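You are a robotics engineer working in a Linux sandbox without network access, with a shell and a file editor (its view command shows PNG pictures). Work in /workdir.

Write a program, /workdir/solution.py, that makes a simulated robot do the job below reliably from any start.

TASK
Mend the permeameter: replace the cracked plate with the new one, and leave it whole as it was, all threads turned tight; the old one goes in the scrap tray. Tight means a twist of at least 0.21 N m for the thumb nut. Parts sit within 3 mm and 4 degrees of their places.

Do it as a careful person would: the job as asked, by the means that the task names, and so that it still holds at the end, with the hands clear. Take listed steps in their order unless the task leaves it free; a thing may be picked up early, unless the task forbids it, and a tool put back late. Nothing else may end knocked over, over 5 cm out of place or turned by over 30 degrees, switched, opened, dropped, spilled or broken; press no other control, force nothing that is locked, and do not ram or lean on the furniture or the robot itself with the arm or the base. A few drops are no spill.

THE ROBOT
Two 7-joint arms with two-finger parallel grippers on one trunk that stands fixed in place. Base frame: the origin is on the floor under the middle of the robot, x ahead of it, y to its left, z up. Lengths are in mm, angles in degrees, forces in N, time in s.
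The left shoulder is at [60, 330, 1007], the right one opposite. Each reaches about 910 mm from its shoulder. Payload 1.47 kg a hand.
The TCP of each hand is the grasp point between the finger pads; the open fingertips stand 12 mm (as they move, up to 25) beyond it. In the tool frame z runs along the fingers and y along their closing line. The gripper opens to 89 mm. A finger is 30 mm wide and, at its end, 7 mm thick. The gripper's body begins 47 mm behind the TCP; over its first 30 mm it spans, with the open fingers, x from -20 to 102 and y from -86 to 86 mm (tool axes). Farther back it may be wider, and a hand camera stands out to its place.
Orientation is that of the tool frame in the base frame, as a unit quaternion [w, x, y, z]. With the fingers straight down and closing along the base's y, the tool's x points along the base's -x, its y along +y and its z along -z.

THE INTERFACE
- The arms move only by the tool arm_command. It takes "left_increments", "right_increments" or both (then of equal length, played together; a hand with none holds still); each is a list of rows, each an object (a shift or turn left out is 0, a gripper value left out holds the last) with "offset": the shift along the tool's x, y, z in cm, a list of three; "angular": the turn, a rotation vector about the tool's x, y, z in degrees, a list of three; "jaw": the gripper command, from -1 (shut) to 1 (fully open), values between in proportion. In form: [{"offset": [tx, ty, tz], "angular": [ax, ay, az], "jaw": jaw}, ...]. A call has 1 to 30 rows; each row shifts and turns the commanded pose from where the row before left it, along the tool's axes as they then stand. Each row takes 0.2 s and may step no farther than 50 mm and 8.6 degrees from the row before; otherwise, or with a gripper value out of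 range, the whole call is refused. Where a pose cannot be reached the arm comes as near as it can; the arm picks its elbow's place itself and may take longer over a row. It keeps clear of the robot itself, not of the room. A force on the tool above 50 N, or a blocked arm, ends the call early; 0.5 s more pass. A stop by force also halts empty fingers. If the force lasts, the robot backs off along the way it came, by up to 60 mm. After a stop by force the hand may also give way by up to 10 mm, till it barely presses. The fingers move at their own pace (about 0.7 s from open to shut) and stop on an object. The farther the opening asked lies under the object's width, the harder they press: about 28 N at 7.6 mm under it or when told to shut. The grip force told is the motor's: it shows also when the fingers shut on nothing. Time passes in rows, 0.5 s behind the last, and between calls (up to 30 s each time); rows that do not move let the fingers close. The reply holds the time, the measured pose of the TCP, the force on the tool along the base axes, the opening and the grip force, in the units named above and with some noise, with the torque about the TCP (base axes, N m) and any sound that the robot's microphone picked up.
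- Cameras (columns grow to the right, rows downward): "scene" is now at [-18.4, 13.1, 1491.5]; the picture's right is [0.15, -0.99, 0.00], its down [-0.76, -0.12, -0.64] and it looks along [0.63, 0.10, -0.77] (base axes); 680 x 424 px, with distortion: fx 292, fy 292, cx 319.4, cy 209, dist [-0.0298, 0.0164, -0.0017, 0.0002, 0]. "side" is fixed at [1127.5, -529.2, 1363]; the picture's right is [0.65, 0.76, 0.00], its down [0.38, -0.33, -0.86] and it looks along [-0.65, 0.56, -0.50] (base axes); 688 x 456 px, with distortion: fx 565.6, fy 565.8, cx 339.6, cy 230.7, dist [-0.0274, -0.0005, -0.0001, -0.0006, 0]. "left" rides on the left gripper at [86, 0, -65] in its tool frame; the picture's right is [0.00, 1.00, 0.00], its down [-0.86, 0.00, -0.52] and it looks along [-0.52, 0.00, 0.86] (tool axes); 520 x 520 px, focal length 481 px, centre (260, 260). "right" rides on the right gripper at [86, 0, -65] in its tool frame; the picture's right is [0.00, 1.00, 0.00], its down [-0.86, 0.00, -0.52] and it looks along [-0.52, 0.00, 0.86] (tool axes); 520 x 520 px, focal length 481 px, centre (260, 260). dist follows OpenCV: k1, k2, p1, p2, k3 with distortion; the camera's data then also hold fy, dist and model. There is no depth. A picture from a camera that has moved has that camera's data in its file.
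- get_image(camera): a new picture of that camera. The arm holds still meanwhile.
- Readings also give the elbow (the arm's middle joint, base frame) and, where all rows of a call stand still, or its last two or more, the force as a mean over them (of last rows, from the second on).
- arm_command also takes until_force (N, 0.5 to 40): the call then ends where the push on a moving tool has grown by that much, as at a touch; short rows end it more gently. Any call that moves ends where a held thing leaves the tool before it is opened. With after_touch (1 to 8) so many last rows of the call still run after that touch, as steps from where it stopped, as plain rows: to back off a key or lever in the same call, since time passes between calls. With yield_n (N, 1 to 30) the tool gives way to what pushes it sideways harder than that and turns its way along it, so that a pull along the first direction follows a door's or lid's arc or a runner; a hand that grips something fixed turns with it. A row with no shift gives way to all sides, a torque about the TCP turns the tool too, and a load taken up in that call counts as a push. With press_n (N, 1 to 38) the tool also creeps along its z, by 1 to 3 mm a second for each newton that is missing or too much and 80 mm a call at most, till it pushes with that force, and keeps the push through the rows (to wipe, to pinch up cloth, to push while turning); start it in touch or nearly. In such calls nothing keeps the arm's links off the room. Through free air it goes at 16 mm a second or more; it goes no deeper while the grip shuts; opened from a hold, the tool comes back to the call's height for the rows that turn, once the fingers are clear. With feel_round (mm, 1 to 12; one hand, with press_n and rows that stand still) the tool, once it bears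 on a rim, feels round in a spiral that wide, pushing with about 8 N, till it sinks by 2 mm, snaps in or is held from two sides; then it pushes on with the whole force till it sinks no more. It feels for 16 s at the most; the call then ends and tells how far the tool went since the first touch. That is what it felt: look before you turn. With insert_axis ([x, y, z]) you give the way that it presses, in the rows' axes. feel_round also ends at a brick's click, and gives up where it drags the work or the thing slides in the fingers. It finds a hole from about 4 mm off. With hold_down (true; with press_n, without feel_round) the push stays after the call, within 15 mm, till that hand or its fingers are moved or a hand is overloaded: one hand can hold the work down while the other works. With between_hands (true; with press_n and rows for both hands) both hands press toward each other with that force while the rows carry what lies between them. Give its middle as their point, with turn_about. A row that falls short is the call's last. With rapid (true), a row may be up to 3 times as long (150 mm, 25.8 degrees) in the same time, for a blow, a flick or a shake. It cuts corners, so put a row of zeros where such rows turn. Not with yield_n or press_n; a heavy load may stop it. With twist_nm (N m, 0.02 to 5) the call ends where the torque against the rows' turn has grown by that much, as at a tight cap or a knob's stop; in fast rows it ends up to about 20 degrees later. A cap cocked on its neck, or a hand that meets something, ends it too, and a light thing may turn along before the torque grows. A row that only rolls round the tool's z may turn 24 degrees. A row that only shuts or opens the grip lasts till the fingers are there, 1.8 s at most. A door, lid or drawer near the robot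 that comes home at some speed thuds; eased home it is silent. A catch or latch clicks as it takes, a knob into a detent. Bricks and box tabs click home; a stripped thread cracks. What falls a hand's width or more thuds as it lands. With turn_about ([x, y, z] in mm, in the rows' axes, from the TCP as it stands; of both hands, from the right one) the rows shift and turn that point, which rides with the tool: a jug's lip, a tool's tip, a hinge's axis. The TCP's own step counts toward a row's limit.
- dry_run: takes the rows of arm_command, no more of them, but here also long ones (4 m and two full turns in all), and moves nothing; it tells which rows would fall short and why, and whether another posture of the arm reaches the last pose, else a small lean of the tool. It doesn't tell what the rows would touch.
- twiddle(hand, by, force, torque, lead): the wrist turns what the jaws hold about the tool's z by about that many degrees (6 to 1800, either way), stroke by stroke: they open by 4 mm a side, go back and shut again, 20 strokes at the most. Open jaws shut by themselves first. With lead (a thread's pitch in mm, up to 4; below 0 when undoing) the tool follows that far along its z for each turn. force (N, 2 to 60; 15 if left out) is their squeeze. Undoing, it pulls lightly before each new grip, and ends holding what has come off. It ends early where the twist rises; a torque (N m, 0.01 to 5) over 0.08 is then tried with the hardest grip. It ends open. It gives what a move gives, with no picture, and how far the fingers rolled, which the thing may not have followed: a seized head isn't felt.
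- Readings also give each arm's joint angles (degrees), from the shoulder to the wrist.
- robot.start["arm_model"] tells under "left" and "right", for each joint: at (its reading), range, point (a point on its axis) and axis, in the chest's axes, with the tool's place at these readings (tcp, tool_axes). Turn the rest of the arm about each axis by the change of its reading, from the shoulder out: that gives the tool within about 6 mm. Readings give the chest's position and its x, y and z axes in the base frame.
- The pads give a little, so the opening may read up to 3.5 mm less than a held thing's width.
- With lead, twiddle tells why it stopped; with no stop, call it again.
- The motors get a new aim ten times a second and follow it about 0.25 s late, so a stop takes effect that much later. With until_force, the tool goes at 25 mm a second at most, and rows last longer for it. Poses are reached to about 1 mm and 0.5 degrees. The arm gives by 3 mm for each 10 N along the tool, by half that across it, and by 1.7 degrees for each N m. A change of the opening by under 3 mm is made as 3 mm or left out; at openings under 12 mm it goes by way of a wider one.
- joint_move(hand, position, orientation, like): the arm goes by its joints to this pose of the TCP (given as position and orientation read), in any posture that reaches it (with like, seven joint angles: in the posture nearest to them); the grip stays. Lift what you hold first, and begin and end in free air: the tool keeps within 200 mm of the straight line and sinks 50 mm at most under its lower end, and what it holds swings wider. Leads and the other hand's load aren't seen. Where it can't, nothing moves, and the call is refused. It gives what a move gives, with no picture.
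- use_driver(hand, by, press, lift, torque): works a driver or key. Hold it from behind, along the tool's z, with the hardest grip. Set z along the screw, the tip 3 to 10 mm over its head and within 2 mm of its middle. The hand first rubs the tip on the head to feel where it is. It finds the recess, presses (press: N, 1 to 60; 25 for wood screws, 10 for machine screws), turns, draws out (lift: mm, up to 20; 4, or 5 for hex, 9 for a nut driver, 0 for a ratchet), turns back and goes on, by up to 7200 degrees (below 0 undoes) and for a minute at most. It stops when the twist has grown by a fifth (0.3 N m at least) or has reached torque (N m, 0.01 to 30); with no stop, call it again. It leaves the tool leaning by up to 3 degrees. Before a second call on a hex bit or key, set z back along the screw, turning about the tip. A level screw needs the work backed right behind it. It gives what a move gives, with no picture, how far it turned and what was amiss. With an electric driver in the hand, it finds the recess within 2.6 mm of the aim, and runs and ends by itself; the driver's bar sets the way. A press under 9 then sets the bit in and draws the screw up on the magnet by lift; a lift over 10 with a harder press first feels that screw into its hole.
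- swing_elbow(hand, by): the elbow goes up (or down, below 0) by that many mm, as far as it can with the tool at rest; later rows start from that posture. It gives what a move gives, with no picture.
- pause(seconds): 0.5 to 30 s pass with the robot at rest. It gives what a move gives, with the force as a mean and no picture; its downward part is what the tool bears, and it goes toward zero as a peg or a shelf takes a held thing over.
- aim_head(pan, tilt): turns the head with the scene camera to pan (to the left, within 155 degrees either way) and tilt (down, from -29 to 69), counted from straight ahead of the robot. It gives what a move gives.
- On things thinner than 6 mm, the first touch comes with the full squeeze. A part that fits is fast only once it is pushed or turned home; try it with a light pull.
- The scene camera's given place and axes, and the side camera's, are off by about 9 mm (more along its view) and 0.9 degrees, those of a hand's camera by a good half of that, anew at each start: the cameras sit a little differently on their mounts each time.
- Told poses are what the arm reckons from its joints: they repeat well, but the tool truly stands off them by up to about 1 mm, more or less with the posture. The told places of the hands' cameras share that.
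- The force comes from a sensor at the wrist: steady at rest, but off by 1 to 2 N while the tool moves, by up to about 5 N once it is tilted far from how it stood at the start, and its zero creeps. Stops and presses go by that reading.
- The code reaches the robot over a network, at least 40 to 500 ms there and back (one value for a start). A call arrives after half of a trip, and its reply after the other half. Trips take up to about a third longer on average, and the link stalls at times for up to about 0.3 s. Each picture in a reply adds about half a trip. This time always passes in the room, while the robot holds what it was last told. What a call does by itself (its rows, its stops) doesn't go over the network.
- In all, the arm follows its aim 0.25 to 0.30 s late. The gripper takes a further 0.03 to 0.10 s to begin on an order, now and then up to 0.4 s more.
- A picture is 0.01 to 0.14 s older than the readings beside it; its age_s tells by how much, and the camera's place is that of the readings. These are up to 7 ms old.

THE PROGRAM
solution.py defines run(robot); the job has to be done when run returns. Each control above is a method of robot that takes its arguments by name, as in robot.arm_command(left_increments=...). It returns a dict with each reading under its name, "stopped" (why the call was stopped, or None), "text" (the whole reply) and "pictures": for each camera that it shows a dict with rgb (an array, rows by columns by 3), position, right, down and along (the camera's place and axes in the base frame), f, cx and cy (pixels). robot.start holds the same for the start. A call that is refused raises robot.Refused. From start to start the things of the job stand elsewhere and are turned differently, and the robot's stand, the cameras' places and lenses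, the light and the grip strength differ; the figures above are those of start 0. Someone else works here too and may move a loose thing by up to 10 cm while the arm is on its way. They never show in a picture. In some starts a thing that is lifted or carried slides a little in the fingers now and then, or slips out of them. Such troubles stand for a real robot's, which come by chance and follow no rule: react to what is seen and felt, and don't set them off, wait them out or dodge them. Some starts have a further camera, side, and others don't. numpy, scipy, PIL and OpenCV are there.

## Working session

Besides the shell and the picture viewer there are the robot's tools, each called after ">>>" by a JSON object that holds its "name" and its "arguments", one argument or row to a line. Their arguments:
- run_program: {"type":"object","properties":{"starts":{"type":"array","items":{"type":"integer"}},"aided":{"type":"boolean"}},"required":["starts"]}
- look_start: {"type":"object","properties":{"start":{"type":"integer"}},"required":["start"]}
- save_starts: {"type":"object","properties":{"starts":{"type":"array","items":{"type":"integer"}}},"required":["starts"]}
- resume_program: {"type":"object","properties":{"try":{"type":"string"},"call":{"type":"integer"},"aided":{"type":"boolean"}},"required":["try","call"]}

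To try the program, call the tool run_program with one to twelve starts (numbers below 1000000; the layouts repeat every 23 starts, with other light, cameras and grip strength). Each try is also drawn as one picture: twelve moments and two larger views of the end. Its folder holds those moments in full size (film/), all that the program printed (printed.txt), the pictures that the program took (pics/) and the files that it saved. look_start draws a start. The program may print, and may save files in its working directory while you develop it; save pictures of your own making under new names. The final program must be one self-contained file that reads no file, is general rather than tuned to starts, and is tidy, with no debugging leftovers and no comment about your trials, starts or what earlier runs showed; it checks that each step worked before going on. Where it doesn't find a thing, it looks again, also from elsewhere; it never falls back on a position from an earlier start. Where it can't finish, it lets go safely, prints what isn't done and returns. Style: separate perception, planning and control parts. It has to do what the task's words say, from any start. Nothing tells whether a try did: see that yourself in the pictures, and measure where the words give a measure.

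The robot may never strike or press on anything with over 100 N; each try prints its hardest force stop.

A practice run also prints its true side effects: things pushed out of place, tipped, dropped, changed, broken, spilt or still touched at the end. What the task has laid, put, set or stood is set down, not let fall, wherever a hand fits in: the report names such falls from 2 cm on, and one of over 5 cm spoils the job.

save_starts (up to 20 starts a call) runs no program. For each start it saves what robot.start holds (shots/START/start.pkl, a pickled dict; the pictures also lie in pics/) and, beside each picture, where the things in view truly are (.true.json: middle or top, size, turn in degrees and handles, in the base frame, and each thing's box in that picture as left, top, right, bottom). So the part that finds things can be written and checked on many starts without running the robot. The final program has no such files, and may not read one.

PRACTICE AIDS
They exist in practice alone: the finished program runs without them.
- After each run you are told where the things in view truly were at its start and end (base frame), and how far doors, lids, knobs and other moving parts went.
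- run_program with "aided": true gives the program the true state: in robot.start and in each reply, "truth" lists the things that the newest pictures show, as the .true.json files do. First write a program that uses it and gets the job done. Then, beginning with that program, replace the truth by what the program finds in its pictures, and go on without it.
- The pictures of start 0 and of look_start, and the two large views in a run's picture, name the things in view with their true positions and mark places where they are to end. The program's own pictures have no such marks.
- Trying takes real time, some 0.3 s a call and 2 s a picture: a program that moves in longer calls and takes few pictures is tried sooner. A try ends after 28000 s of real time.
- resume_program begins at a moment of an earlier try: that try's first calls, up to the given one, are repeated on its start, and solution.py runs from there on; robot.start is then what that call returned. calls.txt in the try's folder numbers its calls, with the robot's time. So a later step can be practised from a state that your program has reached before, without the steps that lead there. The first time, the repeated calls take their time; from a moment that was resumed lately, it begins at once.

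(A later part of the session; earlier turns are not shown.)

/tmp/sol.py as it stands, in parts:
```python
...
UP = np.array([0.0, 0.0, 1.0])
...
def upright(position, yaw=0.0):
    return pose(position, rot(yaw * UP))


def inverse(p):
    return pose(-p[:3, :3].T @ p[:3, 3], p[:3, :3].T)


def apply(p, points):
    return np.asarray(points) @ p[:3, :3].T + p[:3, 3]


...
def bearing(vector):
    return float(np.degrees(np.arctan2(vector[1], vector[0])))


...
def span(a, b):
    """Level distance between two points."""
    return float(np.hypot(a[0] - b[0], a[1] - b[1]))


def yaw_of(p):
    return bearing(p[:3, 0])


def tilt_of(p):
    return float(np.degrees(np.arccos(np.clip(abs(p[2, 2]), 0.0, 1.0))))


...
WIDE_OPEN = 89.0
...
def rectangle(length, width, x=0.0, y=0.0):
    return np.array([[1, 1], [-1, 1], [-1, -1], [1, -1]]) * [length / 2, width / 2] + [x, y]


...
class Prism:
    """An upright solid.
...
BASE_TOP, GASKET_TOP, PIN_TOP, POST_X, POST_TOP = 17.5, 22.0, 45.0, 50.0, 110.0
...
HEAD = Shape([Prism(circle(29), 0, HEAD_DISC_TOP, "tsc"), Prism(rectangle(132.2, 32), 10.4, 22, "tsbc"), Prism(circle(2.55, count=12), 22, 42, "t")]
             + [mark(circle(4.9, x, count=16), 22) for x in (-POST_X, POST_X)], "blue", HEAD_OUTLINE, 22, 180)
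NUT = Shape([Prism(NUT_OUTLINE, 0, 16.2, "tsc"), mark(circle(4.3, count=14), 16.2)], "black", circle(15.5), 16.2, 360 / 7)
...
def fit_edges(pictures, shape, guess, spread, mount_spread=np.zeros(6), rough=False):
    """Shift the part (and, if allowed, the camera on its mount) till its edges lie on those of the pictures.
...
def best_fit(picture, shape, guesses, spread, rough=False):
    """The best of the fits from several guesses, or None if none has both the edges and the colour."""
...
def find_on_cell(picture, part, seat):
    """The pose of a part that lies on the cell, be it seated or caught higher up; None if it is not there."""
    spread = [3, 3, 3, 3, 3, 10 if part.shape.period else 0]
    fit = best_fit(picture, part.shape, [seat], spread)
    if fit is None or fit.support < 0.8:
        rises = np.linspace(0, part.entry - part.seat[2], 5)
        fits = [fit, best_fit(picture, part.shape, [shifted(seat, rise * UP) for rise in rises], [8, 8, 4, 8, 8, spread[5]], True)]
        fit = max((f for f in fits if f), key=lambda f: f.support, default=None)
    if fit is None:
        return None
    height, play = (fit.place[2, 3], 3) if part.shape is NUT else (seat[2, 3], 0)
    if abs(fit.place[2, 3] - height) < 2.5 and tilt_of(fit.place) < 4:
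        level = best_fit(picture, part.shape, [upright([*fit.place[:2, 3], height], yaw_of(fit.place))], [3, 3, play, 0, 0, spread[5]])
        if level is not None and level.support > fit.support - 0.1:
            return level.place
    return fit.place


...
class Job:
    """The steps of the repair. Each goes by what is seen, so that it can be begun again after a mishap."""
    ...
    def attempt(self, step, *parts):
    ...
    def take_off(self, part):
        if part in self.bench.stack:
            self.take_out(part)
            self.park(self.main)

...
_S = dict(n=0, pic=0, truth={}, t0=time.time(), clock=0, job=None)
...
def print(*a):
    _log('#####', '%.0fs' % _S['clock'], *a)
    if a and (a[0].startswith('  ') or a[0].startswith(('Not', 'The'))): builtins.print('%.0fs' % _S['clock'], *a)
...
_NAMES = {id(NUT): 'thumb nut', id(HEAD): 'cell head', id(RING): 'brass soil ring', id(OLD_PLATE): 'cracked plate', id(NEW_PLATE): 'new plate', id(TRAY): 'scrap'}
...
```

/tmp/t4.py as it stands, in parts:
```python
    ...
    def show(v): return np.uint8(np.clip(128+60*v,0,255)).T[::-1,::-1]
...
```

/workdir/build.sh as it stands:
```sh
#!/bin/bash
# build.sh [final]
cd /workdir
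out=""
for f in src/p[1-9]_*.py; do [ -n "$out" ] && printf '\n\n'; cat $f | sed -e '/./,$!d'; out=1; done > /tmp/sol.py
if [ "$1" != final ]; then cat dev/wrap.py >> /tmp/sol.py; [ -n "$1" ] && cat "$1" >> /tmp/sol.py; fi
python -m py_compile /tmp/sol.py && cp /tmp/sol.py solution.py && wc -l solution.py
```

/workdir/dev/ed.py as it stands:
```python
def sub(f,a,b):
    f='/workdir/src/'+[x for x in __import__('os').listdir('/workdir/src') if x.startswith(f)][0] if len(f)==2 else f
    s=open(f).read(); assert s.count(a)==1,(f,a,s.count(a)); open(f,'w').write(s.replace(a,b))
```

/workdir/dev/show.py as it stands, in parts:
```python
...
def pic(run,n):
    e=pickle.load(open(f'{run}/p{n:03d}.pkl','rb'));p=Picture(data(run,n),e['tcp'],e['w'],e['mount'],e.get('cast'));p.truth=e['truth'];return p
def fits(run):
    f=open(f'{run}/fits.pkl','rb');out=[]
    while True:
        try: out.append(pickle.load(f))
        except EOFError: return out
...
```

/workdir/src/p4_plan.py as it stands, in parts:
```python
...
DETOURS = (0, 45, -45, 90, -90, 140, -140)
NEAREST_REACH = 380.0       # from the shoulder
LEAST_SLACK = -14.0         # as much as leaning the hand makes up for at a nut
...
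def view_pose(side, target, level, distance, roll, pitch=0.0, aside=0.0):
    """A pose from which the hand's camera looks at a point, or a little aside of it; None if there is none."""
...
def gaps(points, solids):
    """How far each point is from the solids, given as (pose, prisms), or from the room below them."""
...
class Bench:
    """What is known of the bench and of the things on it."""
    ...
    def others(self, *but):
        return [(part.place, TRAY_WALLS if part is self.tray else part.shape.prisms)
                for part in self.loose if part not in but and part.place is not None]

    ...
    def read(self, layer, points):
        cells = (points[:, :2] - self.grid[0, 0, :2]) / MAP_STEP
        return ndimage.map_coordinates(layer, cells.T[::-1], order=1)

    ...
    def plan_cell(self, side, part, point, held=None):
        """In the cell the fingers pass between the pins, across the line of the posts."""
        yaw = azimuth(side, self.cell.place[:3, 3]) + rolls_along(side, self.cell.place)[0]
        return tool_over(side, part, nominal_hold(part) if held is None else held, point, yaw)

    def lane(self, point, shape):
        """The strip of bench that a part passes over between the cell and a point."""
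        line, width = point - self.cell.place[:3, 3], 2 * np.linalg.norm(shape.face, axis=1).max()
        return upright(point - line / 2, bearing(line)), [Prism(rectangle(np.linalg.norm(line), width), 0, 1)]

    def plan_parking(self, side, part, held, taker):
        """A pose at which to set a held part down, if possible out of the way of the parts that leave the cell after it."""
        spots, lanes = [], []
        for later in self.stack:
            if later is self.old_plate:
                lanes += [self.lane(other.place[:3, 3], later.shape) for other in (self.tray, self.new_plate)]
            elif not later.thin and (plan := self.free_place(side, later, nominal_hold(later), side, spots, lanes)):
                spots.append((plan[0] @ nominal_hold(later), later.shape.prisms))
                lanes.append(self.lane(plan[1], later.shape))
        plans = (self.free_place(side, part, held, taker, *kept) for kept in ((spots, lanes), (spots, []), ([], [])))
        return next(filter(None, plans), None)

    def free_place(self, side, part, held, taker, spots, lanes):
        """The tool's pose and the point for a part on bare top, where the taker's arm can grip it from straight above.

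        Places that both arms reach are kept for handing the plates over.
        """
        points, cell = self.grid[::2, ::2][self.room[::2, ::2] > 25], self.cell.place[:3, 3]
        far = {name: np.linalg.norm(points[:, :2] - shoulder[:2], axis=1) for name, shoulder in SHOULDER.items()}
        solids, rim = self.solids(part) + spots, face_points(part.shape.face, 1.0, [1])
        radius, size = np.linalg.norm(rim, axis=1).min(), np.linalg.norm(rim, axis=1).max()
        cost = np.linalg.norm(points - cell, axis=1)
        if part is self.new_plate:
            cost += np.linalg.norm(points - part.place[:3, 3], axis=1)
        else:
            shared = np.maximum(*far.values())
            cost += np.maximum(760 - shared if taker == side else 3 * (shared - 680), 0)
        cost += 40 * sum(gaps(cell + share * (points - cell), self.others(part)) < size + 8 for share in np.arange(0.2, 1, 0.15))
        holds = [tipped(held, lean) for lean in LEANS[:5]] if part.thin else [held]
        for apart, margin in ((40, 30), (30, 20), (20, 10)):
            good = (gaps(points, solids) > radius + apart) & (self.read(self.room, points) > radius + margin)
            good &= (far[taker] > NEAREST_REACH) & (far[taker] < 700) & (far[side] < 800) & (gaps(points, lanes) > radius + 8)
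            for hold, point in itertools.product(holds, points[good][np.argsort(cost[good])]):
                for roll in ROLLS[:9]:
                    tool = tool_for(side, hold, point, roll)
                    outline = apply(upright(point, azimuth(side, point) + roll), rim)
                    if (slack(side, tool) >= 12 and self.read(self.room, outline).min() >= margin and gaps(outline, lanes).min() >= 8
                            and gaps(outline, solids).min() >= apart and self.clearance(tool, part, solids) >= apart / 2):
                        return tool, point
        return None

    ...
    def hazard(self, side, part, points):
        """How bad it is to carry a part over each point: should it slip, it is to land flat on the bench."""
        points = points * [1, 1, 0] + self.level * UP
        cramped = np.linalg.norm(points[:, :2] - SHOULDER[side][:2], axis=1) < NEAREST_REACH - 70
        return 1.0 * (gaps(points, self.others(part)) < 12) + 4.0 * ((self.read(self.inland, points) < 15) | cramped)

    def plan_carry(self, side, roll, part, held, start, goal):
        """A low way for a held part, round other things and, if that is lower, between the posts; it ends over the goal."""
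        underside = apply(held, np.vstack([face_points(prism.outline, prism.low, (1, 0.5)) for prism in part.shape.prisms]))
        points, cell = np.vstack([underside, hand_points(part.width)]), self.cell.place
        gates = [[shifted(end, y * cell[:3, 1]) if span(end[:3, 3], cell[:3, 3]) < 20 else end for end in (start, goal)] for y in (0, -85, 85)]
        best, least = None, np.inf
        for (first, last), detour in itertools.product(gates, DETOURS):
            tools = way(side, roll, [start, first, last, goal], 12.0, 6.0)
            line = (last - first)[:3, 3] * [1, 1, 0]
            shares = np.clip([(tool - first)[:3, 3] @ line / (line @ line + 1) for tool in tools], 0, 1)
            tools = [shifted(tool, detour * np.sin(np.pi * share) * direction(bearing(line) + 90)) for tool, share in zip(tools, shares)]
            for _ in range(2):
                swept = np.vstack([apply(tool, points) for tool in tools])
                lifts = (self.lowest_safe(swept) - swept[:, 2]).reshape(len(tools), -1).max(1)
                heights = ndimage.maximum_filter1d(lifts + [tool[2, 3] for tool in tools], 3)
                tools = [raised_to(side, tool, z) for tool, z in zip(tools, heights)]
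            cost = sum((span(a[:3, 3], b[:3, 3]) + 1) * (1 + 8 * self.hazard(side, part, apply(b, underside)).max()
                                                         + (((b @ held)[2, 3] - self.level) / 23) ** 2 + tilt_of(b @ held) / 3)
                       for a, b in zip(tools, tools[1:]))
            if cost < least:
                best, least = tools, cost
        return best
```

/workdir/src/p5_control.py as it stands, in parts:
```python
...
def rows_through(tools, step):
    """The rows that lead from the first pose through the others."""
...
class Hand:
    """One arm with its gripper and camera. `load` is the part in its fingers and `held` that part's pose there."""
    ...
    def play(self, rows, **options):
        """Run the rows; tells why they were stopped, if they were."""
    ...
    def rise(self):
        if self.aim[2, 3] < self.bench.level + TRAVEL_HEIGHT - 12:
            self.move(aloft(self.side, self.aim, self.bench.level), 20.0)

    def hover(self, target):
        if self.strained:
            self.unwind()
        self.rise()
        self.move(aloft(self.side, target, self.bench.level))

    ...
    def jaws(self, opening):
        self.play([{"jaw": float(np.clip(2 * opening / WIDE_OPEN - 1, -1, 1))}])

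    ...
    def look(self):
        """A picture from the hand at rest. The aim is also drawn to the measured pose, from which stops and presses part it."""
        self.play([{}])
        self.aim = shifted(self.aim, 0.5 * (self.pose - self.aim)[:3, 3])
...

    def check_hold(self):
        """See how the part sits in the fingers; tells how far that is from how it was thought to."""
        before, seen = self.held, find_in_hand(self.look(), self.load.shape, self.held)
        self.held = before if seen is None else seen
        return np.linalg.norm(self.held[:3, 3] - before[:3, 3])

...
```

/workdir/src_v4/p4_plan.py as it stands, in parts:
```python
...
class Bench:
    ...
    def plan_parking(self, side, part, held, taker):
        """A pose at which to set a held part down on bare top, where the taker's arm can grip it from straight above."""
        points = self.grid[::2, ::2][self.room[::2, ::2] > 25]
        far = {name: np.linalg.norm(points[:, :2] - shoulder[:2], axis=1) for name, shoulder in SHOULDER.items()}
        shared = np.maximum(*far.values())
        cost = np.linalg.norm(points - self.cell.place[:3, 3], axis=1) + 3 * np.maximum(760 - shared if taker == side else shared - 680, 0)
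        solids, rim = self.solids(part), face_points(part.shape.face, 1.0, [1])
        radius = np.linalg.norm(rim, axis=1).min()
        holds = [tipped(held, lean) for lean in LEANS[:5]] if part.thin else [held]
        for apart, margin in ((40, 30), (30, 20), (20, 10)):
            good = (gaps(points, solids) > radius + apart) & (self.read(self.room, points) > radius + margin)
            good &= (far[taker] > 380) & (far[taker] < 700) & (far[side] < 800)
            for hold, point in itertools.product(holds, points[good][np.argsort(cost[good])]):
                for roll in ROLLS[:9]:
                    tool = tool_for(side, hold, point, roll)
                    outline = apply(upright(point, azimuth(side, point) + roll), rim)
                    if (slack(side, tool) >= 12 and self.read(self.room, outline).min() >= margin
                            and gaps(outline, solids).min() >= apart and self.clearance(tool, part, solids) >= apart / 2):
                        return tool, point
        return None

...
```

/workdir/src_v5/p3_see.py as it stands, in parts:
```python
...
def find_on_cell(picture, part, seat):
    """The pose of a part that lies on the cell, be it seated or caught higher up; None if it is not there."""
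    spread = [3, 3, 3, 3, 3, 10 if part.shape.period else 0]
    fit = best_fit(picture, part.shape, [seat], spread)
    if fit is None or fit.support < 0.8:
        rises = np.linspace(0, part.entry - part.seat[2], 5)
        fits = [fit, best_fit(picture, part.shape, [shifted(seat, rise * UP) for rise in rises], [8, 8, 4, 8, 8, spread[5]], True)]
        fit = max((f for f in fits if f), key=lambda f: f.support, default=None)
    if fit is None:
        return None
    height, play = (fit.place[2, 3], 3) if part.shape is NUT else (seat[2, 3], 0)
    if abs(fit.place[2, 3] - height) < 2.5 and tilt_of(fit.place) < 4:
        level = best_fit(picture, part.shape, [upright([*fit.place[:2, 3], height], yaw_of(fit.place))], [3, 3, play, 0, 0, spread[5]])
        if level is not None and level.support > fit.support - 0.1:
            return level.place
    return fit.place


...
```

```bash
cd /workdir && python - <<'E'
exec(open('/workdir/dev/ed.py').read())
sub('p4', '''    def lane(self, point, shape):
        """The strip of bench that a part passes over between the cell and a point."""
        line, width = point - self.cell.place[:3, 3], 2 * np.linalg.norm(shape.face, axis=1).max()
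        return upright(point - line / 2, bearing(line)), [Prism(rectangle(np.linalg.norm(line), width), 0, 1)]
''', '''    def gates(self, part, points):
        """By way of where a part gets from the cell to each point: one that can stay low passes between the posts."""
        side = np.sign(apply(inverse(self.cell.place), points)[..., 1:2])
        return self.cell.place[:3, 3] + GATE * (part.entry == PIN_TOP) * side * self.cell.place[:3, 1]

    def lane(self, part, point):
        """The strips of bench that a part passes over between the cell and a point."""
        gate, width = self.gates(part, point), 2 * np.linalg.norm(part.shape.face, axis=1).max()
        return [(upright((gate + end) / 2, bearing(end - gate)), [Prism(rectangle(span(gate, end) + width / 2, width), 0, 1)])
                for end in (self.cell.place[:3, 3], point)]
''')
sub('p4', '''                lanes += [self.lane(other.place[:3, 3], later.shape) for other in (self.tray, self.new_plate)]''',
          '''                lanes += self.lane(later, self.tray.place[:3, 3]) + self.lane(later, self.new_plate.place[:3, 3])''')
sub('p4', '''                lanes.append(self.lane(plan[1], later.shape))''', '''                lanes += self.lane(later, plan[1])''')
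sub('p4', '''        points, cell = self.grid[::2, ::2][self.room[::2, ::2] > 25], self.cell.place[:3, 3]
''', '''        points = self.grid[::2, ::2][self.room[::2, ::2] > 25]
        gates = self.gates(part, points)
''')
sub('p4', '''        cost = np.linalg.norm(points - cell, axis=1)
''', '''        cost = np.linalg.norm(points - gates, axis=1)
''')
sub('p4', '''gaps(cell + share * (points - cell), self.others(part)) < size + 8 for share in np.arange(0.2, 1, 0.15))''',
          '''gaps(gates + share * (points - gates), self.others(part)) < size + 8 for share in np.arange(0.1, 1, 0.15))''')
sub('p4', '''for y in (0, -85, 85)]''', '''for y in (0, -GATE, GATE)]''')
sub('p4', '''NEAREST_REACH = 380.0 ''', '''GATE = 85.0                 # how far to the side a part has left the cell
NEAREST_REACH = 380.0 ''')
sub('p4', '''(1 + 8 * self.hazard(''', '''(1 + 16 * self.hazard(''')
sub('p4', '''+ 4.0 * ((self.read(self.inland''', '''+ 3.0 * ((self.read(self.inland''')
E
cat > dev/simsum.py <<'E'
import re,numpy as np,sys
rows=[np.array(re.findall(r'(\d+)/(\d+)/(\d+)',l),float) for l in open(sys.argv[1])]
for name,idx in (('nut off',[0,1]),('head off',[2]),('ring off',[3]),('old',[4]),('new',[-5]),('ring on',[-4]),('head on',[-3]),('nut on',[-2,-1])):
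    a=np.vstack([r[idx] for r in rows]); print('  %-9s len %.0f over %.1f high %.0f  (n over>0: %d, n high>0: %d)'%(name,*a.mean(0),(a[:,1]>0).sum(),(a[:,2]>0).sum()))
print([l for l in open(sys.argv[1]) if 'NO' in l])
E
timeout 560 python dev/simplan.py > /tmp/after.txt; python dev/simsum.py /tmp/after.txt
```

```text
  nut off   len 224 over 0.0 high 71  (n over>0: 0, n high>0: 46)
  head off  len 255 over 5.6 high 72  (n over>0: 1, n high>0: 23)
  ring off  len 190 over 0.0 high 0  (n over>0: 0, n high>0: 0)
  old       len 262 over 12.0 high 11  (n over>0: 5, n high>0: 4)
  new       len 259 over 1.5 high 11  (n over>0: 1, n high>0: 5)
  ring on   len 189 over 0.0 high 0  (n over>0: 0, n high>0: 0)
  head on   len 264 over 1.8 high 79  (n over>0: 1, n high>0: 23)
  nut on    len 224 over 0.0 high 83  (n over>0: 0, n high>0: 46)
[]
```

View /workdir/view/a.png

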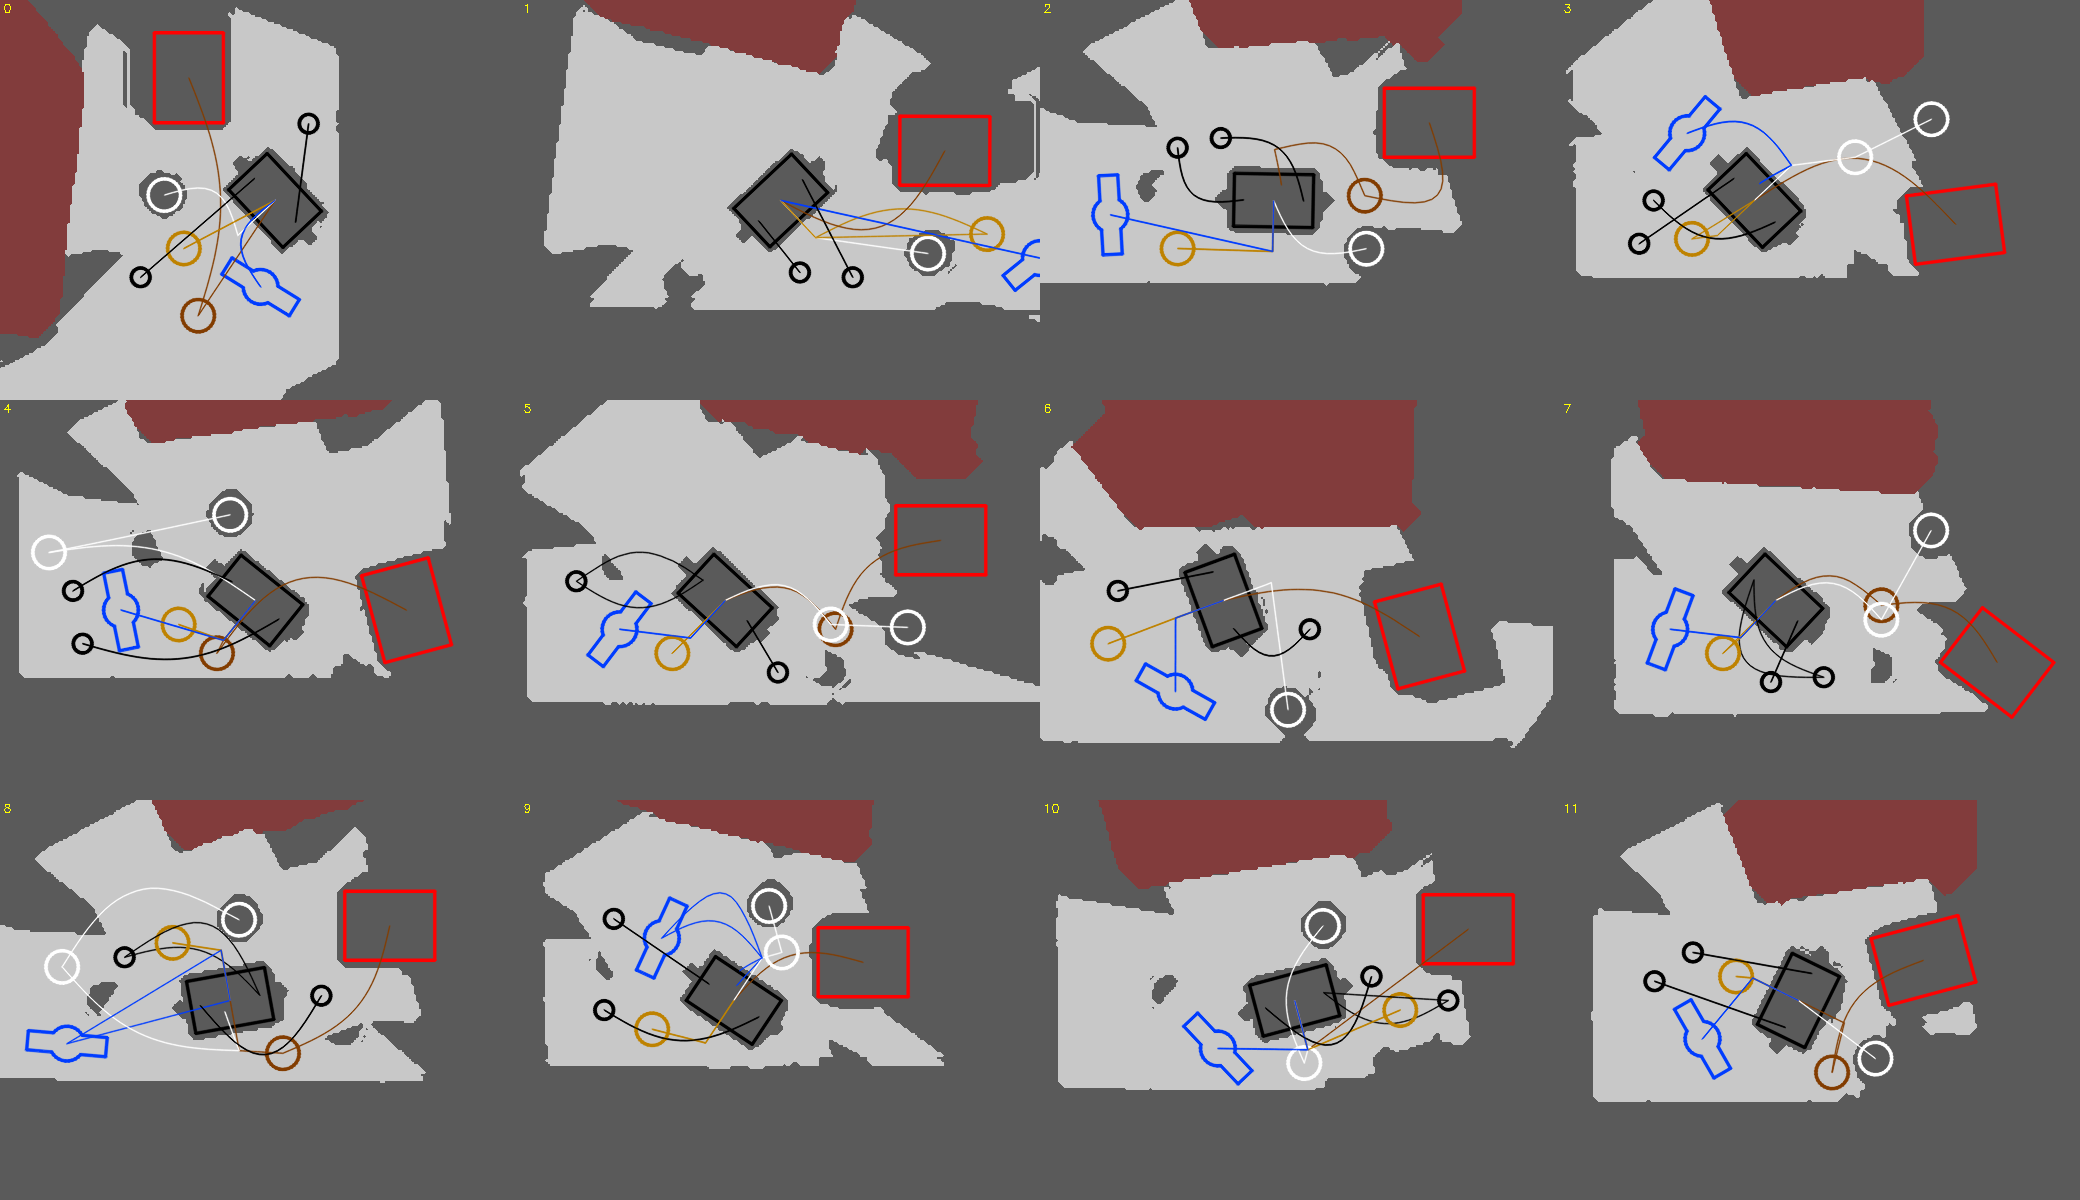

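```bash
cd /workdir && python - <<'E'
exec(open('/workdir/dev/ed.py').read())
sub('p3', '''    if abs(fit.place[2, 3] - height) < 2.5 and tilt_of(fit.place) < 4:
        level = best_fit(picture, part.shape, [upright([*fit.place[:2, 3], height], yaw_of(fit.place))], [3, 3, play, 0, 0, spread[5]])
''', '''    if abs(fit.place[2, 3] - height) < 4.5 and tilt_of(fit.place) < 5:
        guesses = [upright([*place[:2, 3], height], yaw_of(fit.place)) for place in (fit.place, seat)]
        level = best_fit(picture, part.shape, guesses, [3, 3, play, 0, 0, spread[5]])
''')
sub('p5', '''tells how far that is from how it was thought to."""''', '''tells how far it has slid aside or outward from how it was thought to."""''')
sub('p5', '''        return np.linalg.norm(self.held[:3, 3] - before[:3, 3])''', '''        aside, _, outward = (self.held - before)[:3, 3]
        return np.hypot(aside, max(outward, 0))''')
E
python - <<'E'
import sys
sys.argv=['x']
exec(open('/workdir/dev/show.py').read().split("if __name__")[0])
run='/workdir/runs/027_start60'
b=Bench()
for name,m,screens,place,prisms,args in fits(run):
    if name=='find_on_cell' and m in (224,228,232,236):
        p=pic(run,m);p.screens=[(pl,[Prism(*q) for q in ps]) for pl,ps in screens]
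        o=find_on_cell(p,b.new_plate,args[0]);print(m,(inverse(args[0])@o)[:3,3],tilt_of(o))
E
cp -r src src_v6; ls
```

```text
224 [ 1.07 -1.13  0.06] 3.6203307984133613
228 [ 0.8  -1.14 -0.  ] 8.537736462515939e-07
232 [ 0.8  -1.14 -0.  ] 8.537736462515939e-07
236 [ 0.78 -1.14 -0.  ] 8.537736462515939e-07
build.sh
dev
pics
runs
shots
solution.py
src
src_v0
src_v1
src_v2
src_v3
src_v4
src_v5
src_v6
start0
view
```

```bash
cd /workdir && python - <<'E'
import sys
sys.argv=['x']
exec(open('/workdir/dev/show.py').read().split("if __name__")[0])
b=Bench()
import collections
res=collections.defaultdict(list)
for run in sorted(glob.glob('/workdir/runs/027_*')):
  for name,m,screens,place,prisms,args in fits(run):
    if name=='find_on_cell' and place is not None and len(prisms)<3 and prisms[0][2]<10:
        p=pic(run,m);p.screens=[(pl,[Prism(*q) for q in ps]) for pl,ps in screens]
        part=b.new_plate if len(prisms)==2 else b.old_plate
        f=fit_edges([p],part.shape,args[0],[3,3,3,3,3,0]); l=fit_edges([p],part.shape,args[0],[3,3,0,0,0,0])
        print(run[-7:],m,part.name[:3],'free %.2f/%d z %.1f tilt %.1f   level %.2f/%d'%(f.support,f.edges,(f.place-args[0])[2,3],tilt_of(f.place),l.support,l.edges),(inverse(args[0])@l.place)[:2,3]) if part is b.new_plate else None
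E
```

```text
start40 234 new free 0.98/63 z 1.2 tilt 0.5   level 0.98/59 [ 0.05 -0.44]
start42 261 new free 0.95/55 z 1.0 tilt 0.5   level 0.93/56 [ 0.42 -0.48]
start43 226 new free 0.93/56 z 0.1 tilt 0.8   level 0.93/56 [-0.25 -0.54]
start44 228 new free 0.95/56 z -0.6 tilt 0.8   level 0.95/55 [-0.43 -0.35]
start45 190 new free 0.96/53 z -0.3 tilt 1.0   level 0.98/53 [-0.48 -0.35]
start46 226 new free 0.96/57 z -0.3 tilt 1.1   level 0.96/55 [0.34 0.02]
start47 180 new free 0.88/57 z 0.8 tilt 0.2   level 0.93/57 [0.13 0.06]
start57 241 new free 0.91/58 z -0.1 tilt 0.5   level 0.90/58 [-0.66 -0.54]
start58 249 new free 0.93/55 z -0.3 tilt 1.1   level 0.93/55 [-0.3  -0.81]
start60 224 new free 0.79/63 z -1.1 tilt 1.0   level 0.84/57 [ 0.82 -1.16]
start60 228 new free 0.77/64 z -1.4 tilt 1.1   level 0.88/57 [ 0.79 -1.13]
start60 232 new free 0.77/65 z -1.5 tilt 1.5   level 0.88/57 [ 0.78 -1.13]
start60 236 new free 0.77/64 z -1.4 tilt 1.1   level 0.86/57 [ 0.78 -1.14]
start60 290 new free 0.81/63 z -0.8 tilt 0.4   level 0.93/57 [ 0.48 -1.49]
start62 274 new free 0.95/56 z 0.8 tilt 0.5   level 0.95/56 [ 0.07 -0.51]
```

```bash
cd /workdir && python - <<'E'
exec(open('/workdir/dev/ed.py').read())
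sub('p3', "level.support > fit.support - 0.1:", "level.support > min(fit.support - 0.1, 0.8):")
E
cat > dev/e18.py <<'E'

# drop experiment: let each part fall somewhere on its way from the cell, and record how it lands
import random
_rng = None
def _follow_drop(hand, goal):
    global _rng
    if _rng is None: _rng = random.Random(int(abs(hand.link.robot.start['left_joint angles'][0] * 1000 + hand.bench.cell.place[0, 3] * 10)))
    part = hand.load
    tools = hand.bench.plan_carry(hand.side, hand.roll, part, hand.held, hand.aim, goal)
    rows = rows_through([hand.aim, *tools], 15.0)
    far = {id(NUT): 12, id(HEAD): 14}.get(id(part.shape), 9)
    k = _rng.randint(2, far)
    rows = rows[:k + 3]
    rows[max(k - 2, 0)]['jaw'] = float(2 * (part.width + 5) / WIDE_OPEN - 1)
    hand.load = None; start = hand.aim
    hand.play(rows); hand.jaws(part.opening); hand.play([{}] * 5); hand.rise()
    name = _NAMES[id(part.shape)]
    job = _S['job']; hand.hover(hand.bench.plan_cell(hand.side, part, hand.bench.cell.place[:3, 3])); hand.look()
    mid = apply(start @ hand.held, [0, 0, 0])
    for tool in [view_pose(hand.side, mid * [1, 1, 0] + 780 * UP, 740, *o) for o in ((320, 180), (380, 120), (380, 240))]:
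        if tool is not None: hand.hover(tool); hand.look()
    ts = [t for t in _S['truth'] if t['name'] == name]
    back = inverse(hand.bench.cell.place)
    builtins.print('DROP', name, 'row', k, [(np.round(apply(back, t['centre'])).astype(int).tolist(), t.get('tilt', 0)) for t in ts if not (part.shape is NUT and abs(t['centre'][2] - 841) < 1)])
    raise _Dropped()
class _Dropped(Exception): pass
def _job_run(robot):
    job = _S['job'] = Job(robot); job.attempt(job.survey); b = job.bench
    Hand.carry = _follow_drop
    for part in (*b.nuts, b.head, b.ring, b.old_plate):
        try: job.take_off(part)
        except _Dropped: pass
        except Mishap as m: builtins.print('MISHAP', m); break
        near = [t for t in _S['truth'] if t['name'] == _NAMES[id(part.shape)] and t['centre'][2] > 775 and abs(t['centre'][2] - 841) > 1 and span(t['centre'], b.cell.place[:3, 3]) < 75]
        if near: break
_run = _job_run
E
./build.sh dev/e18.py
```

```text
1759 solution.py
```

>>> {"name": "run_program", "arguments": {
  "starts": [0,1,2,3,4,5,6,7,8,9,10,11],
  "aided": true
}}

```text
start 0: the program ran to its end; ended at 285 s after 65 calls; force stops 0; side effects: none; picture: runs/028_start0/film.png
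truly, at the start (base frame, mm): cell base middle [598.0, -42.0, 795.0], turned 43.0 degrees; new plate middle [600.0, 135.0, 744.0], turned -49.0 degrees; brass soil ring middle [591.0, -49.0, 791.0], turned 43.0 degrees; cell head middle [591.0, -49.0, 832.0], turned 43.0 degrees; thumb nut middle [554.0, -83.0, 841.0], turned 43.0 degrees; thumb nut middle [627.0, -15.0, 841.0], turned 43.0 degrees; cracked plate middle [591.0, -49.0, 766.0], turned 43.0 degrees; scrap top [804.0, 101.0, 744.0], turned -1.0 degrees; cell leaflet middle [582.0, 397.0, 873.0], turned -7.0 degrees
truly, at the end (base frame, mm): cell base middle [598.0, -42.0, 795.0], turned 43.0 degrees; new plate middle [600.0, 135.0, 744.0], turned -49.0 degrees; brass soil ring middle [591.0, -49.0, 791.0], turned 43.0 degrees; cell head middle [591.0, -49.0, 832.0], turned 43.0 degrees; thumb nut middle [554.0, -83.0, 841.0], turned 43.0 degrees; thumb nut middle [628.0, -15.0, 848.0], turned -156.0 degrees; cracked plate middle [591.0, -49.0, 766.0], turned 43.0 degrees; scrap top [804.0, 101.0, 744.0], turned -1.0 degrees; scrap tray middle [804.0, 101.0, 754.0], turned -1.0 degrees; cell leaflet middle [582.0, 397.0, 873.0], turned -7.0 degrees
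DROP thumb nut row 2 [([51, -1, 110], 0)]
calls 65 sim 285.2 real 382

start 1: the program ran to its end; ended at 559 s after 136 calls; force stops 0; side effects: none; picture: runs/028_start1/film.png
truly, at the start (base frame, mm): cell base middle [685.0, -8.0, 795.0], turned -47.0 degrees; new plate middle [589.0, -243.0, 744.0], turned -162.0 degrees; brass soil ring middle [678.0, -1.0, 791.0], turned -47.0 degrees; cell head middle [678.0, -1.0, 832.0], turned -47.0 degrees; thumb nut middle [644.0, 36.0, 841.0], turned -47.0 degrees; thumb nut middle [712.0, -37.0, 841.0], turned -47.0 degrees; cracked plate middle [678.0, -1.0, 766.0], turned -47.0 degrees; scrap top [760.0, -270.0, 744.0], turned -90.0 degrees
truly, at the end (base frame, mm): cell base middle [685.0, -8.0, 795.0], turned -47.0 degrees; new plate middle [589.0, -243.0, 744.0], turned -162.0 degrees; brass soil ring middle [677.0, -2.0, 791.0], turned -46.0 degrees; cell head middle [678.0, -1.0, 832.0], turned -47.0 degrees; thumb nut middle [623.0, 197.0, 755.0], turned -120.0 degrees; thumb nut middle [666.0, -51.0, 766.0], turned -20.0 degrees; cracked plate middle [678.0, -1.0, 766.0], turned -47.0 degrees; scrap top [760.0, -270.0, 744.0], turned -90.0 degrees
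DROP thumb nut row 5 [([182, -94, 16], 90)]
DROP thumb nut row 6 [([182, -94, 16], 90), ([-29, 43, 27], 0)]
DROP cell head row 3 [([1, 0, 93], 0)]
calls 136 sim 558.4 real 742

start 2: the program ran to its end; ended at 650 s after 185 calls; force stops 0; side effects: none; picture: runs/028_start2/film.png
truly, at the start (base frame, mm): cell base middle [636.0, 80.0, 795.0], turned -91.0 degrees; new plate middle [547.0, -64.0, 744.0], turned -99.0 degrees; brass soil ring middle [636.0, 90.0, 791.0], turned -91.0 degrees; cell head middle [636.0, 90.0, 832.0], turned -91.0 degrees; thumb nut middle [637.0, 140.0, 841.0], turned -91.0 degrees; thumb nut middle [635.0, 40.0, 841.0], turned -91.0 degrees; cracked plate middle [636.0, 90.0, 766.0], turned -91.0 degrees; scrap top [760.0, -170.0, 744.0], turned -90.0 degrees
truly, at the end (base frame, mm): 
DROP thumb nut row 11 [([108, -16, 8], 0)]
DROP thumb nut row 2 []
DROP cell head row 7 []
DROP brass soil ring row 4 []
DROP cracked plate row 4 []
calls 185 sim 650.0 real 786

start 3: the program ran to its end; ended at 641 s after 154 calls; force stops 0; side effects: wj cell nut0 on the floor; wj cell nut1 on the floor; wj core is still touched; picture: runs/028_start3/film.png
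truly, at the start (base frame, mm): cell base middle [618.0, 212.0, 795.0], turned -137.0 degrees; new plate middle [754.0, -89.0, 744.0], turned 98.0 degrees; brass soil ring middle [625.0, 219.0, 791.0], turned -137.0 degrees; cell head middle [625.0, 219.0, 832.0], turned -137.0 degrees; thumb nut middle [661.0, 253.0, 841.0], turned -137.0 degrees; thumb nut middle [589.0, 185.0, 841.0], turned -137.0 degrees; cracked plate middle [625.0, 219.0, 766.0], turned -137.0 degrees; scrap top [582.0, -129.0, 744.0], turned 98.0 degrees; scrap tray middle [582.0, -129.0, 754.0], turned 98.0 degrees
truly, at the end (base frame, mm): 
DROP thumb nut row 7 [([555, -150, -731], 0)]
DROP thumb nut row 9 []
DROP cell head row 12 []
DROP brass soil ring row 6 []
MISHAP something is in the hand's way
calls 154 sim 640.9 real 793

start 4: the program ran to its end; ended at 589 s after 156 calls; force stops 0; side effects: wj cell nut0 on the floor; picture: runs/028_start4/film.png
truly, at the start (base frame, mm): cell base middle [670.0, 10.0, 795.0], turned -129.0 degrees; new plate middle [818.0, 59.0, 744.0], turned -9.0 degrees; brass soil ring middle [676.0, 17.0, 791.0], turned -129.0 degrees; cell head middle [676.0, 17.0, 832.0], turned -129.0 degrees; thumb nut middle [707.0, 56.0, 841.0], turned -129.0 degrees; thumb nut middle [645.0, -22.0, 841.0], turned -129.0 degrees; cracked plate middle [676.0, 17.0, 766.0], turned -129.0 degrees; scrap top [656.0, -240.0, 744.0], turned 10.0 degrees; scrap tray middle [656.0, -240.0, 754.0], turned 10.0 degrees
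truly, at the end (base frame, mm): cell base middle [670.0, 10.0, 795.0], turned -129.0 degrees; new plate middle [818.0, 59.0, 744.0], turned -9.0 degrees; brass soil ring middle [639.0, 49.0, 781.0], turned -119.0 degrees; cell head middle [611.0, 75.0, 761.0], turned -114.0 degrees; thumb nut middle [691.0, 316.0, 8.0], turned -172.0 degrees; thumb nut middle [597.0, 9.0, 769.0], turned -144.0 degrees; cracked plate middle [676.0, 18.0, 766.0], turned -129.0 degrees; scrap top [656.0, -240.0, 744.0], turned 10.0 degrees; cell leaflet middle [1072.0, 5.0, 873.0], turned -82.0 degrees
DROP thumb nut row 10 [([242, 176, -731], 0)]
DROP thumb nut row 7 [([243, 176, -731], 0), ([-27, 36, 34], 90)]
DROP cell head row 13 [([5, 86, 22], 0)]
DROP brass soil ring row 4 [([2, 49, 42], 39)]
calls 156 sim 588.8 real 755

start 5: the program ran to its end; ended at 306 s after 67 calls; force stops 0; side effects: none; picture: runs/028_start5/film.png
truly, at the start (base frame, mm): cell base middle [713.0, 177.0, 795.0], turned -132.0 degrees; new plate middle [663.0, -119.0, 744.0], turned 47.0 degrees; brass soil ring middle [720.0, 185.0, 791.0], turned -132.0 degrees; cell head middle [720.0, 185.0, 832.0], turned -132.0 degrees; thumb nut middle [754.0, 221.0, 841.0], turned -132.0 degrees; thumb nut middle [686.0, 148.0, 841.0], turned -132.0 degrees; cracked plate middle [720.0, 185.0, 766.0], turned -132.0 degrees; scrap top [810.0, -170.0, 744.0], turned -90.0 degrees
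truly, at the end (base frame, mm): cell base middle [713.0, 177.0, 795.0], turned -132.0 degrees; new plate middle [663.0, -119.0, 744.0], turned 47.0 degrees; brass soil ring middle [720.0, 185.0, 791.0], turned -132.0 degrees; cell head middle [720.0, 185.0, 832.0], turned -132.0 degrees; thumb nut middle [754.0, 221.0, 848.0], turned -22.0 degrees; thumb nut middle [686.0, 148.0, 841.0], turned -132.0 degrees; cracked plate middle [720.0, 185.0, 766.0], turned -132.0 degrees; scrap top [810.0, -170.0, 744.0], turned -90.0 degrees
DROP thumb nut row 2 [([51, 0, 109], 0)]
calls 67 sim 305.7 real 413

start 6: the program ran to its end; ended at 655 s after 185 calls; force stops 0; side effects: none; picture: runs/028_start6/film.png
truly, at the start (base frame, mm): cell base middle [725.0, 253.0, 795.0], turned -160.0 degrees; new plate middle [552.0, 149.0, 744.0], turned -99.0 degrees; brass soil ring middle [735.0, 257.0, 791.0], turned -160.0 degrees; cell head middle [735.0, 257.0, 832.0], turned -160.0 degrees; thumb nut middle [781.0, 274.0, 841.0], turned -160.0 degrees; thumb nut middle [688.0, 239.0, 841.0], turned -160.0 degrees; cracked plate middle [735.0, 257.0, 766.0], turned -160.0 degrees; scrap top [706.0, -50.0, 744.0], turned -167.0 degrees
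truly, at the end (base frame, mm): cell base middle [725.0, 253.0, 795.0], turned -160.0 degrees; new plate middle [552.0, 149.0, 744.0], turned -99.0 degrees; brass soil ring middle [656.0, 359.0, 760.0], turned -104.0 degrees; cell head middle [681.0, 418.0, 755.0], turned -173.0 degrees; thumb nut middle [823.0, 454.0, 755.0], turned -91.0 degrees; thumb nut middle [714.0, 32.0, 748.0], turned -43.0 degrees; cracked plate middle [701.0, 328.0, 744.0], turned -149.0 degrees; scrap top [706.0, -50.0, 744.0], turned -167.0 degrees; cell leaflet middle [958.0, 192.0, 873.0], turned -90.0 degrees
DROP thumb nut row 7 [([151, 156, 16], 90)]
DROP thumb nut row 12 [([151, 156, 16], 90), ([-97, -202, 9], 0)]
DROP cell head row 10 [([2, 166, 16], 129)]
DROP brass soil ring row 8 [([-39, 124, 21], 180)]
DROP cracked plate row 6 [([-7, 80, 5], 0)]
calls 185 sim 654.7 real 845

start 7: the program ran to its end; ended at 699 s after 194 calls; force stops 0; side effects: none; picture: runs/028_start7/film.png
truly, at the start (base frame, mm): cell base middle [682.0, 142.0, 795.0], turned -133.0 degrees; new plate middle [794.0, -112.0, 744.0], turned -57.0 degrees; brass soil ring middle [688.0, 149.0, 791.0], turned -133.0 degrees; cell head middle [688.0, 149.0, 832.0], turned -133.0 degrees; thumb nut middle [723.0, 185.0, 841.0], turned -133.0 degrees; thumb nut middle [654.0, 113.0, 841.0], turned -133.0 degrees; cracked plate middle [689.0, 149.0, 766.0], turned -133.0 degrees; scrap top [585.0, -223.0, 744.0], turned 60.0 degrees; scrap tray middle [585.0, -223.0, 754.0], turned 60.0 degrees
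truly, at the end (base frame, mm): cell base middle [682.0, 142.0, 795.0], turned -133.0 degrees; new plate middle [794.0, -112.0, 744.0], turned -57.0 degrees; brass soil ring middle [645.0, 233.0, 766.0], turned -151.0 degrees; cell head middle [590.0, 218.0, 761.0], turned -87.0 degrees; thumb nut middle [673.0, 264.0, 748.0], turned -123.0 degrees; thumb nut middle [605.0, 116.0, 752.0], turned -12.0 degrees; cracked plate middle [636.0, 175.0, 757.0], turned -87.0 degrees; scrap top [585.0, -223.0, 744.0], turned 60.0 degrees; cell leaflet middle [983.0, 124.0, 873.0], turned -94.0 degrees
DROP thumb nut row 7 [([71, 91, 9], 0)]
DROP thumb nut row 10 [([72, 91, 9], 0), ([-81, 39, 13], 40)]
DROP cell head row 4 [([-17, 115, 22], 0)]
DROP brass soil ring row 9 [([29, 82, 27], 90)]
DROP cracked plate row 9 [([-17, 56, 18], 30)]
calls 194 sim 698.0 real 818

start 8: the program ran to its end; ended at 595 s after 153 calls; force stops 0; side effects: none; picture: runs/028_start8/film.png
truly, at the start (base frame, mm): cell base middle [632.0, 91.0, 795.0], turned -80.0 degrees; new plate middle [764.0, 86.0, 744.0], turned 149.0 degrees; brass soil ring middle [630.0, 101.0, 791.0], turned -80.0 degrees; cell head middle [630.0, 101.0, 832.0], turned -80.0 degrees; thumb nut middle [621.0, 150.0, 841.0], turned -80.0 degrees; thumb nut middle [639.0, 52.0, 841.0], turned -80.0 degrees; cracked plate middle [630.0, 101.0, 766.0], turned -80.0 degrees; scrap top [760.0, -170.0, 744.0], turned -90.0 degrees; scrap tray middle [760.0, -170.0, 754.0], turned -90.0 degrees
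truly, at the end (base frame, mm): cell base middle [632.0, 91.0, 795.0], turned -80.0 degrees; new plate middle [764.0, 86.0, 744.0], turned 149.0 degrees; brass soil ring middle [632.0, 101.0, 791.0], turned -83.0 degrees; cell head middle [692.0, 143.0, 770.0], turned -79.0 degrees; thumb nut middle [552.0, 108.0, 755.0], turned -140.0 degrees; thumb nut middle [693.0, 91.0, 751.0], turned -6.0 degrees; cracked plate middle [630.0, 101.0, 766.0], turned -80.0 degrees; scrap top [760.0, -170.0, 744.0], turned -90.0 degrees; cell leaflet middle [1044.0, 23.0, 873.0], turned -71.0 degrees
DROP thumb nut row 8 [([21, 77, 16], 90)]
DROP thumb nut row 10 [([20, 76, 16], 90), ([-8, -63, 9], 0)]
DROP cell head row 10 [([30, -68, 31], 25)]
DROP brass soil ring row 2 [([-1, -1, 52], 0)]
calls 153 sim 594.7 real 731

start 9: the program ran to its end; ended at 280 s after 67 calls; force stops 0; side effects: none; picture: runs/028_start9/film.png
truly, at the start (base frame, mm): cell base middle [601.0, 147.0, 795.0], turned -124.0 degrees; new plate middle [763.0, 97.0, 744.0], turned -19.0 degrees; brass soil ring middle [606.0, 156.0, 791.0], turned -124.0 degrees; cell head middle [606.0, 156.0, 832.0], turned -124.0 degrees; thumb nut middle [634.0, 197.0, 841.0], turned -124.0 degrees; thumb nut middle [579.0, 114.0, 841.0], turned -124.0 degrees; cracked plate middle [606.0, 156.0, 766.0], turned -124.0 degrees; scrap top [670.0, -63.0, 744.0], turned 93.0 degrees; scrap tray middle [670.0, -63.0, 754.0], turned 93.0 degrees
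truly, at the end (base frame, mm): cell base middle [601.0, 147.0, 795.0], turned -124.0 degrees; new plate middle [763.0, 97.0, 744.0], turned -19.0 degrees; brass soil ring middle [607.0, 156.0, 791.0], turned -123.0 degrees; cell head middle [607.0, 156.0, 832.0], turned -123.0 degrees; thumb nut middle [634.0, 197.0, 848.0], turned -5.0 degrees; thumb nut middle [579.0, 114.0, 841.0], turned -124.0 degrees; cracked plate middle [607.0, 156.0, 766.0], turned -124.0 degrees; scrap top [670.0, -63.0, 744.0], turned 93.0 degrees; cell leaflet middle [984.0, 137.0, 873.0], turned -104.0 degrees
DROP thumb nut row 3 [([49, 0, 109], 0)]
calls 67 sim 279.7 real 370

start 10: the program ran to its end; ended at 612 s after 164 calls; force stops 0; side effects: wj cell nut1 on the floor; picture: runs/028_start10/film.png
truly, at the start (base frame, mm): cell base middle [649.0, 10.0, 795.0], turned -75.0 degrees; new plate middle [770.0, -27.0, 744.0], turned 103.0 degrees; brass soil ring middle [646.0, 20.0, 791.0], turned -75.0 degrees; cell head middle [646.0, 20.0, 832.0], turned -75.0 degrees; thumb nut middle [633.0, 68.0, 841.0], turned -75.0 degrees; thumb nut middle [659.0, -29.0, 841.0], turned -75.0 degrees; cracked plate middle [646.0, 20.0, 766.0], turned -75.0 degrees; scrap top [760.0, -270.0, 744.0], turned -90.0 degrees
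truly, at the end (base frame, mm): cell base middle [649.0, 10.0, 795.0], turned -75.0 degrees; new plate middle [770.0, -27.0, 744.0], turned 103.0 degrees; brass soil ring middle [689.0, 34.0, 782.0], turned -70.0 degrees; cell head middle [721.0, 58.0, 761.0], turned -82.0 degrees; thumb nut middle [607.0, 100.0, 748.0], turned -13.0 degrees; thumb nut middle [1027.0, 645.0, 15.0], turned 55.0 degrees; cracked plate middle [644.0, 19.0, 766.0], turned -74.0 degrees; scrap top [760.0, -270.0, 744.0], turned -90.0 degrees; cell leaflet middle [968.0, 107.0, 873.0], turned -81.0 degrees
DROP thumb nut row 7 [([88, 17, 9], 0)]
DROP thumb nut row 6 [([87, 17, 9], 0), ([504, -531, -724], 90)]
DROP cell head row 5 [([18, -72, 30], 22)]
DROP brass soil ring row 5 [([2, -45, 43], 32)]
calls 164 sim 611.2 real 776

start 11: the program ran to its end; ended at 610 s after 162 calls; force stops 0; side effects: none; picture: runs/028_start11/film.png
truly, at the start (base frame, mm): cell base middle [677.0, 69.0, 795.0], turned -26.0 degrees; new plate middle [572.0, -55.0, 744.0], turned 87.0 degrees; brass soil ring middle [668.0, 74.0, 791.0], turned -26.0 degrees; cell head middle [668.0, 74.0, 832.0], turned -26.0 degrees; thumb nut middle [623.0, 96.0, 841.0], turned -26.0 degrees; thumb nut middle [713.0, 52.0, 841.0], turned -26.0 degrees; cracked plate middle [668.0, 74.0, 766.0], turned -26.0 degrees; scrap top [725.0, -136.0, 744.0], turned -75.0 degrees
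truly, at the end (base frame, mm): cell base middle [677.0, 69.0, 795.0], turned -26.0 degrees; new plate middle [572.0, -55.0, 744.0], turned 87.0 degrees; brass soil ring middle [702.0, 117.0, 777.0], turned -12.0 degrees; cell head middle [702.0, 158.0, 761.0], turned -21.0 degrees; thumb nut middle [559.0, 369.0, 755.0], turned -51.0 degrees; thumb nut middle [822.0, 338.0, 748.0], turned 50.0 degrees; cracked plate middle [668.0, 74.0, 766.0], turned -26.0 degrees; scrap top [725.0, -136.0, 744.0], turned -75.0 degrees; cell leaflet middle [962.0, -52.0, 873.0], turned -81.0 degrees; scrap tray middle [725.0, -136.0, 754.0], turned -75.0 degrees
DROP thumb nut row 7 [([228, -217, 16], 90)]
DROP thumb nut row 9 [([227, -218, 16], 90), ([-23, -305, 9], 0)]
DROP cell head row 11 [([1, -61, 33], 35)]
DROP brass soil ring row 4 [([-12, -54, 38], 41)]
calls 162 sim 610.1 real 768
```

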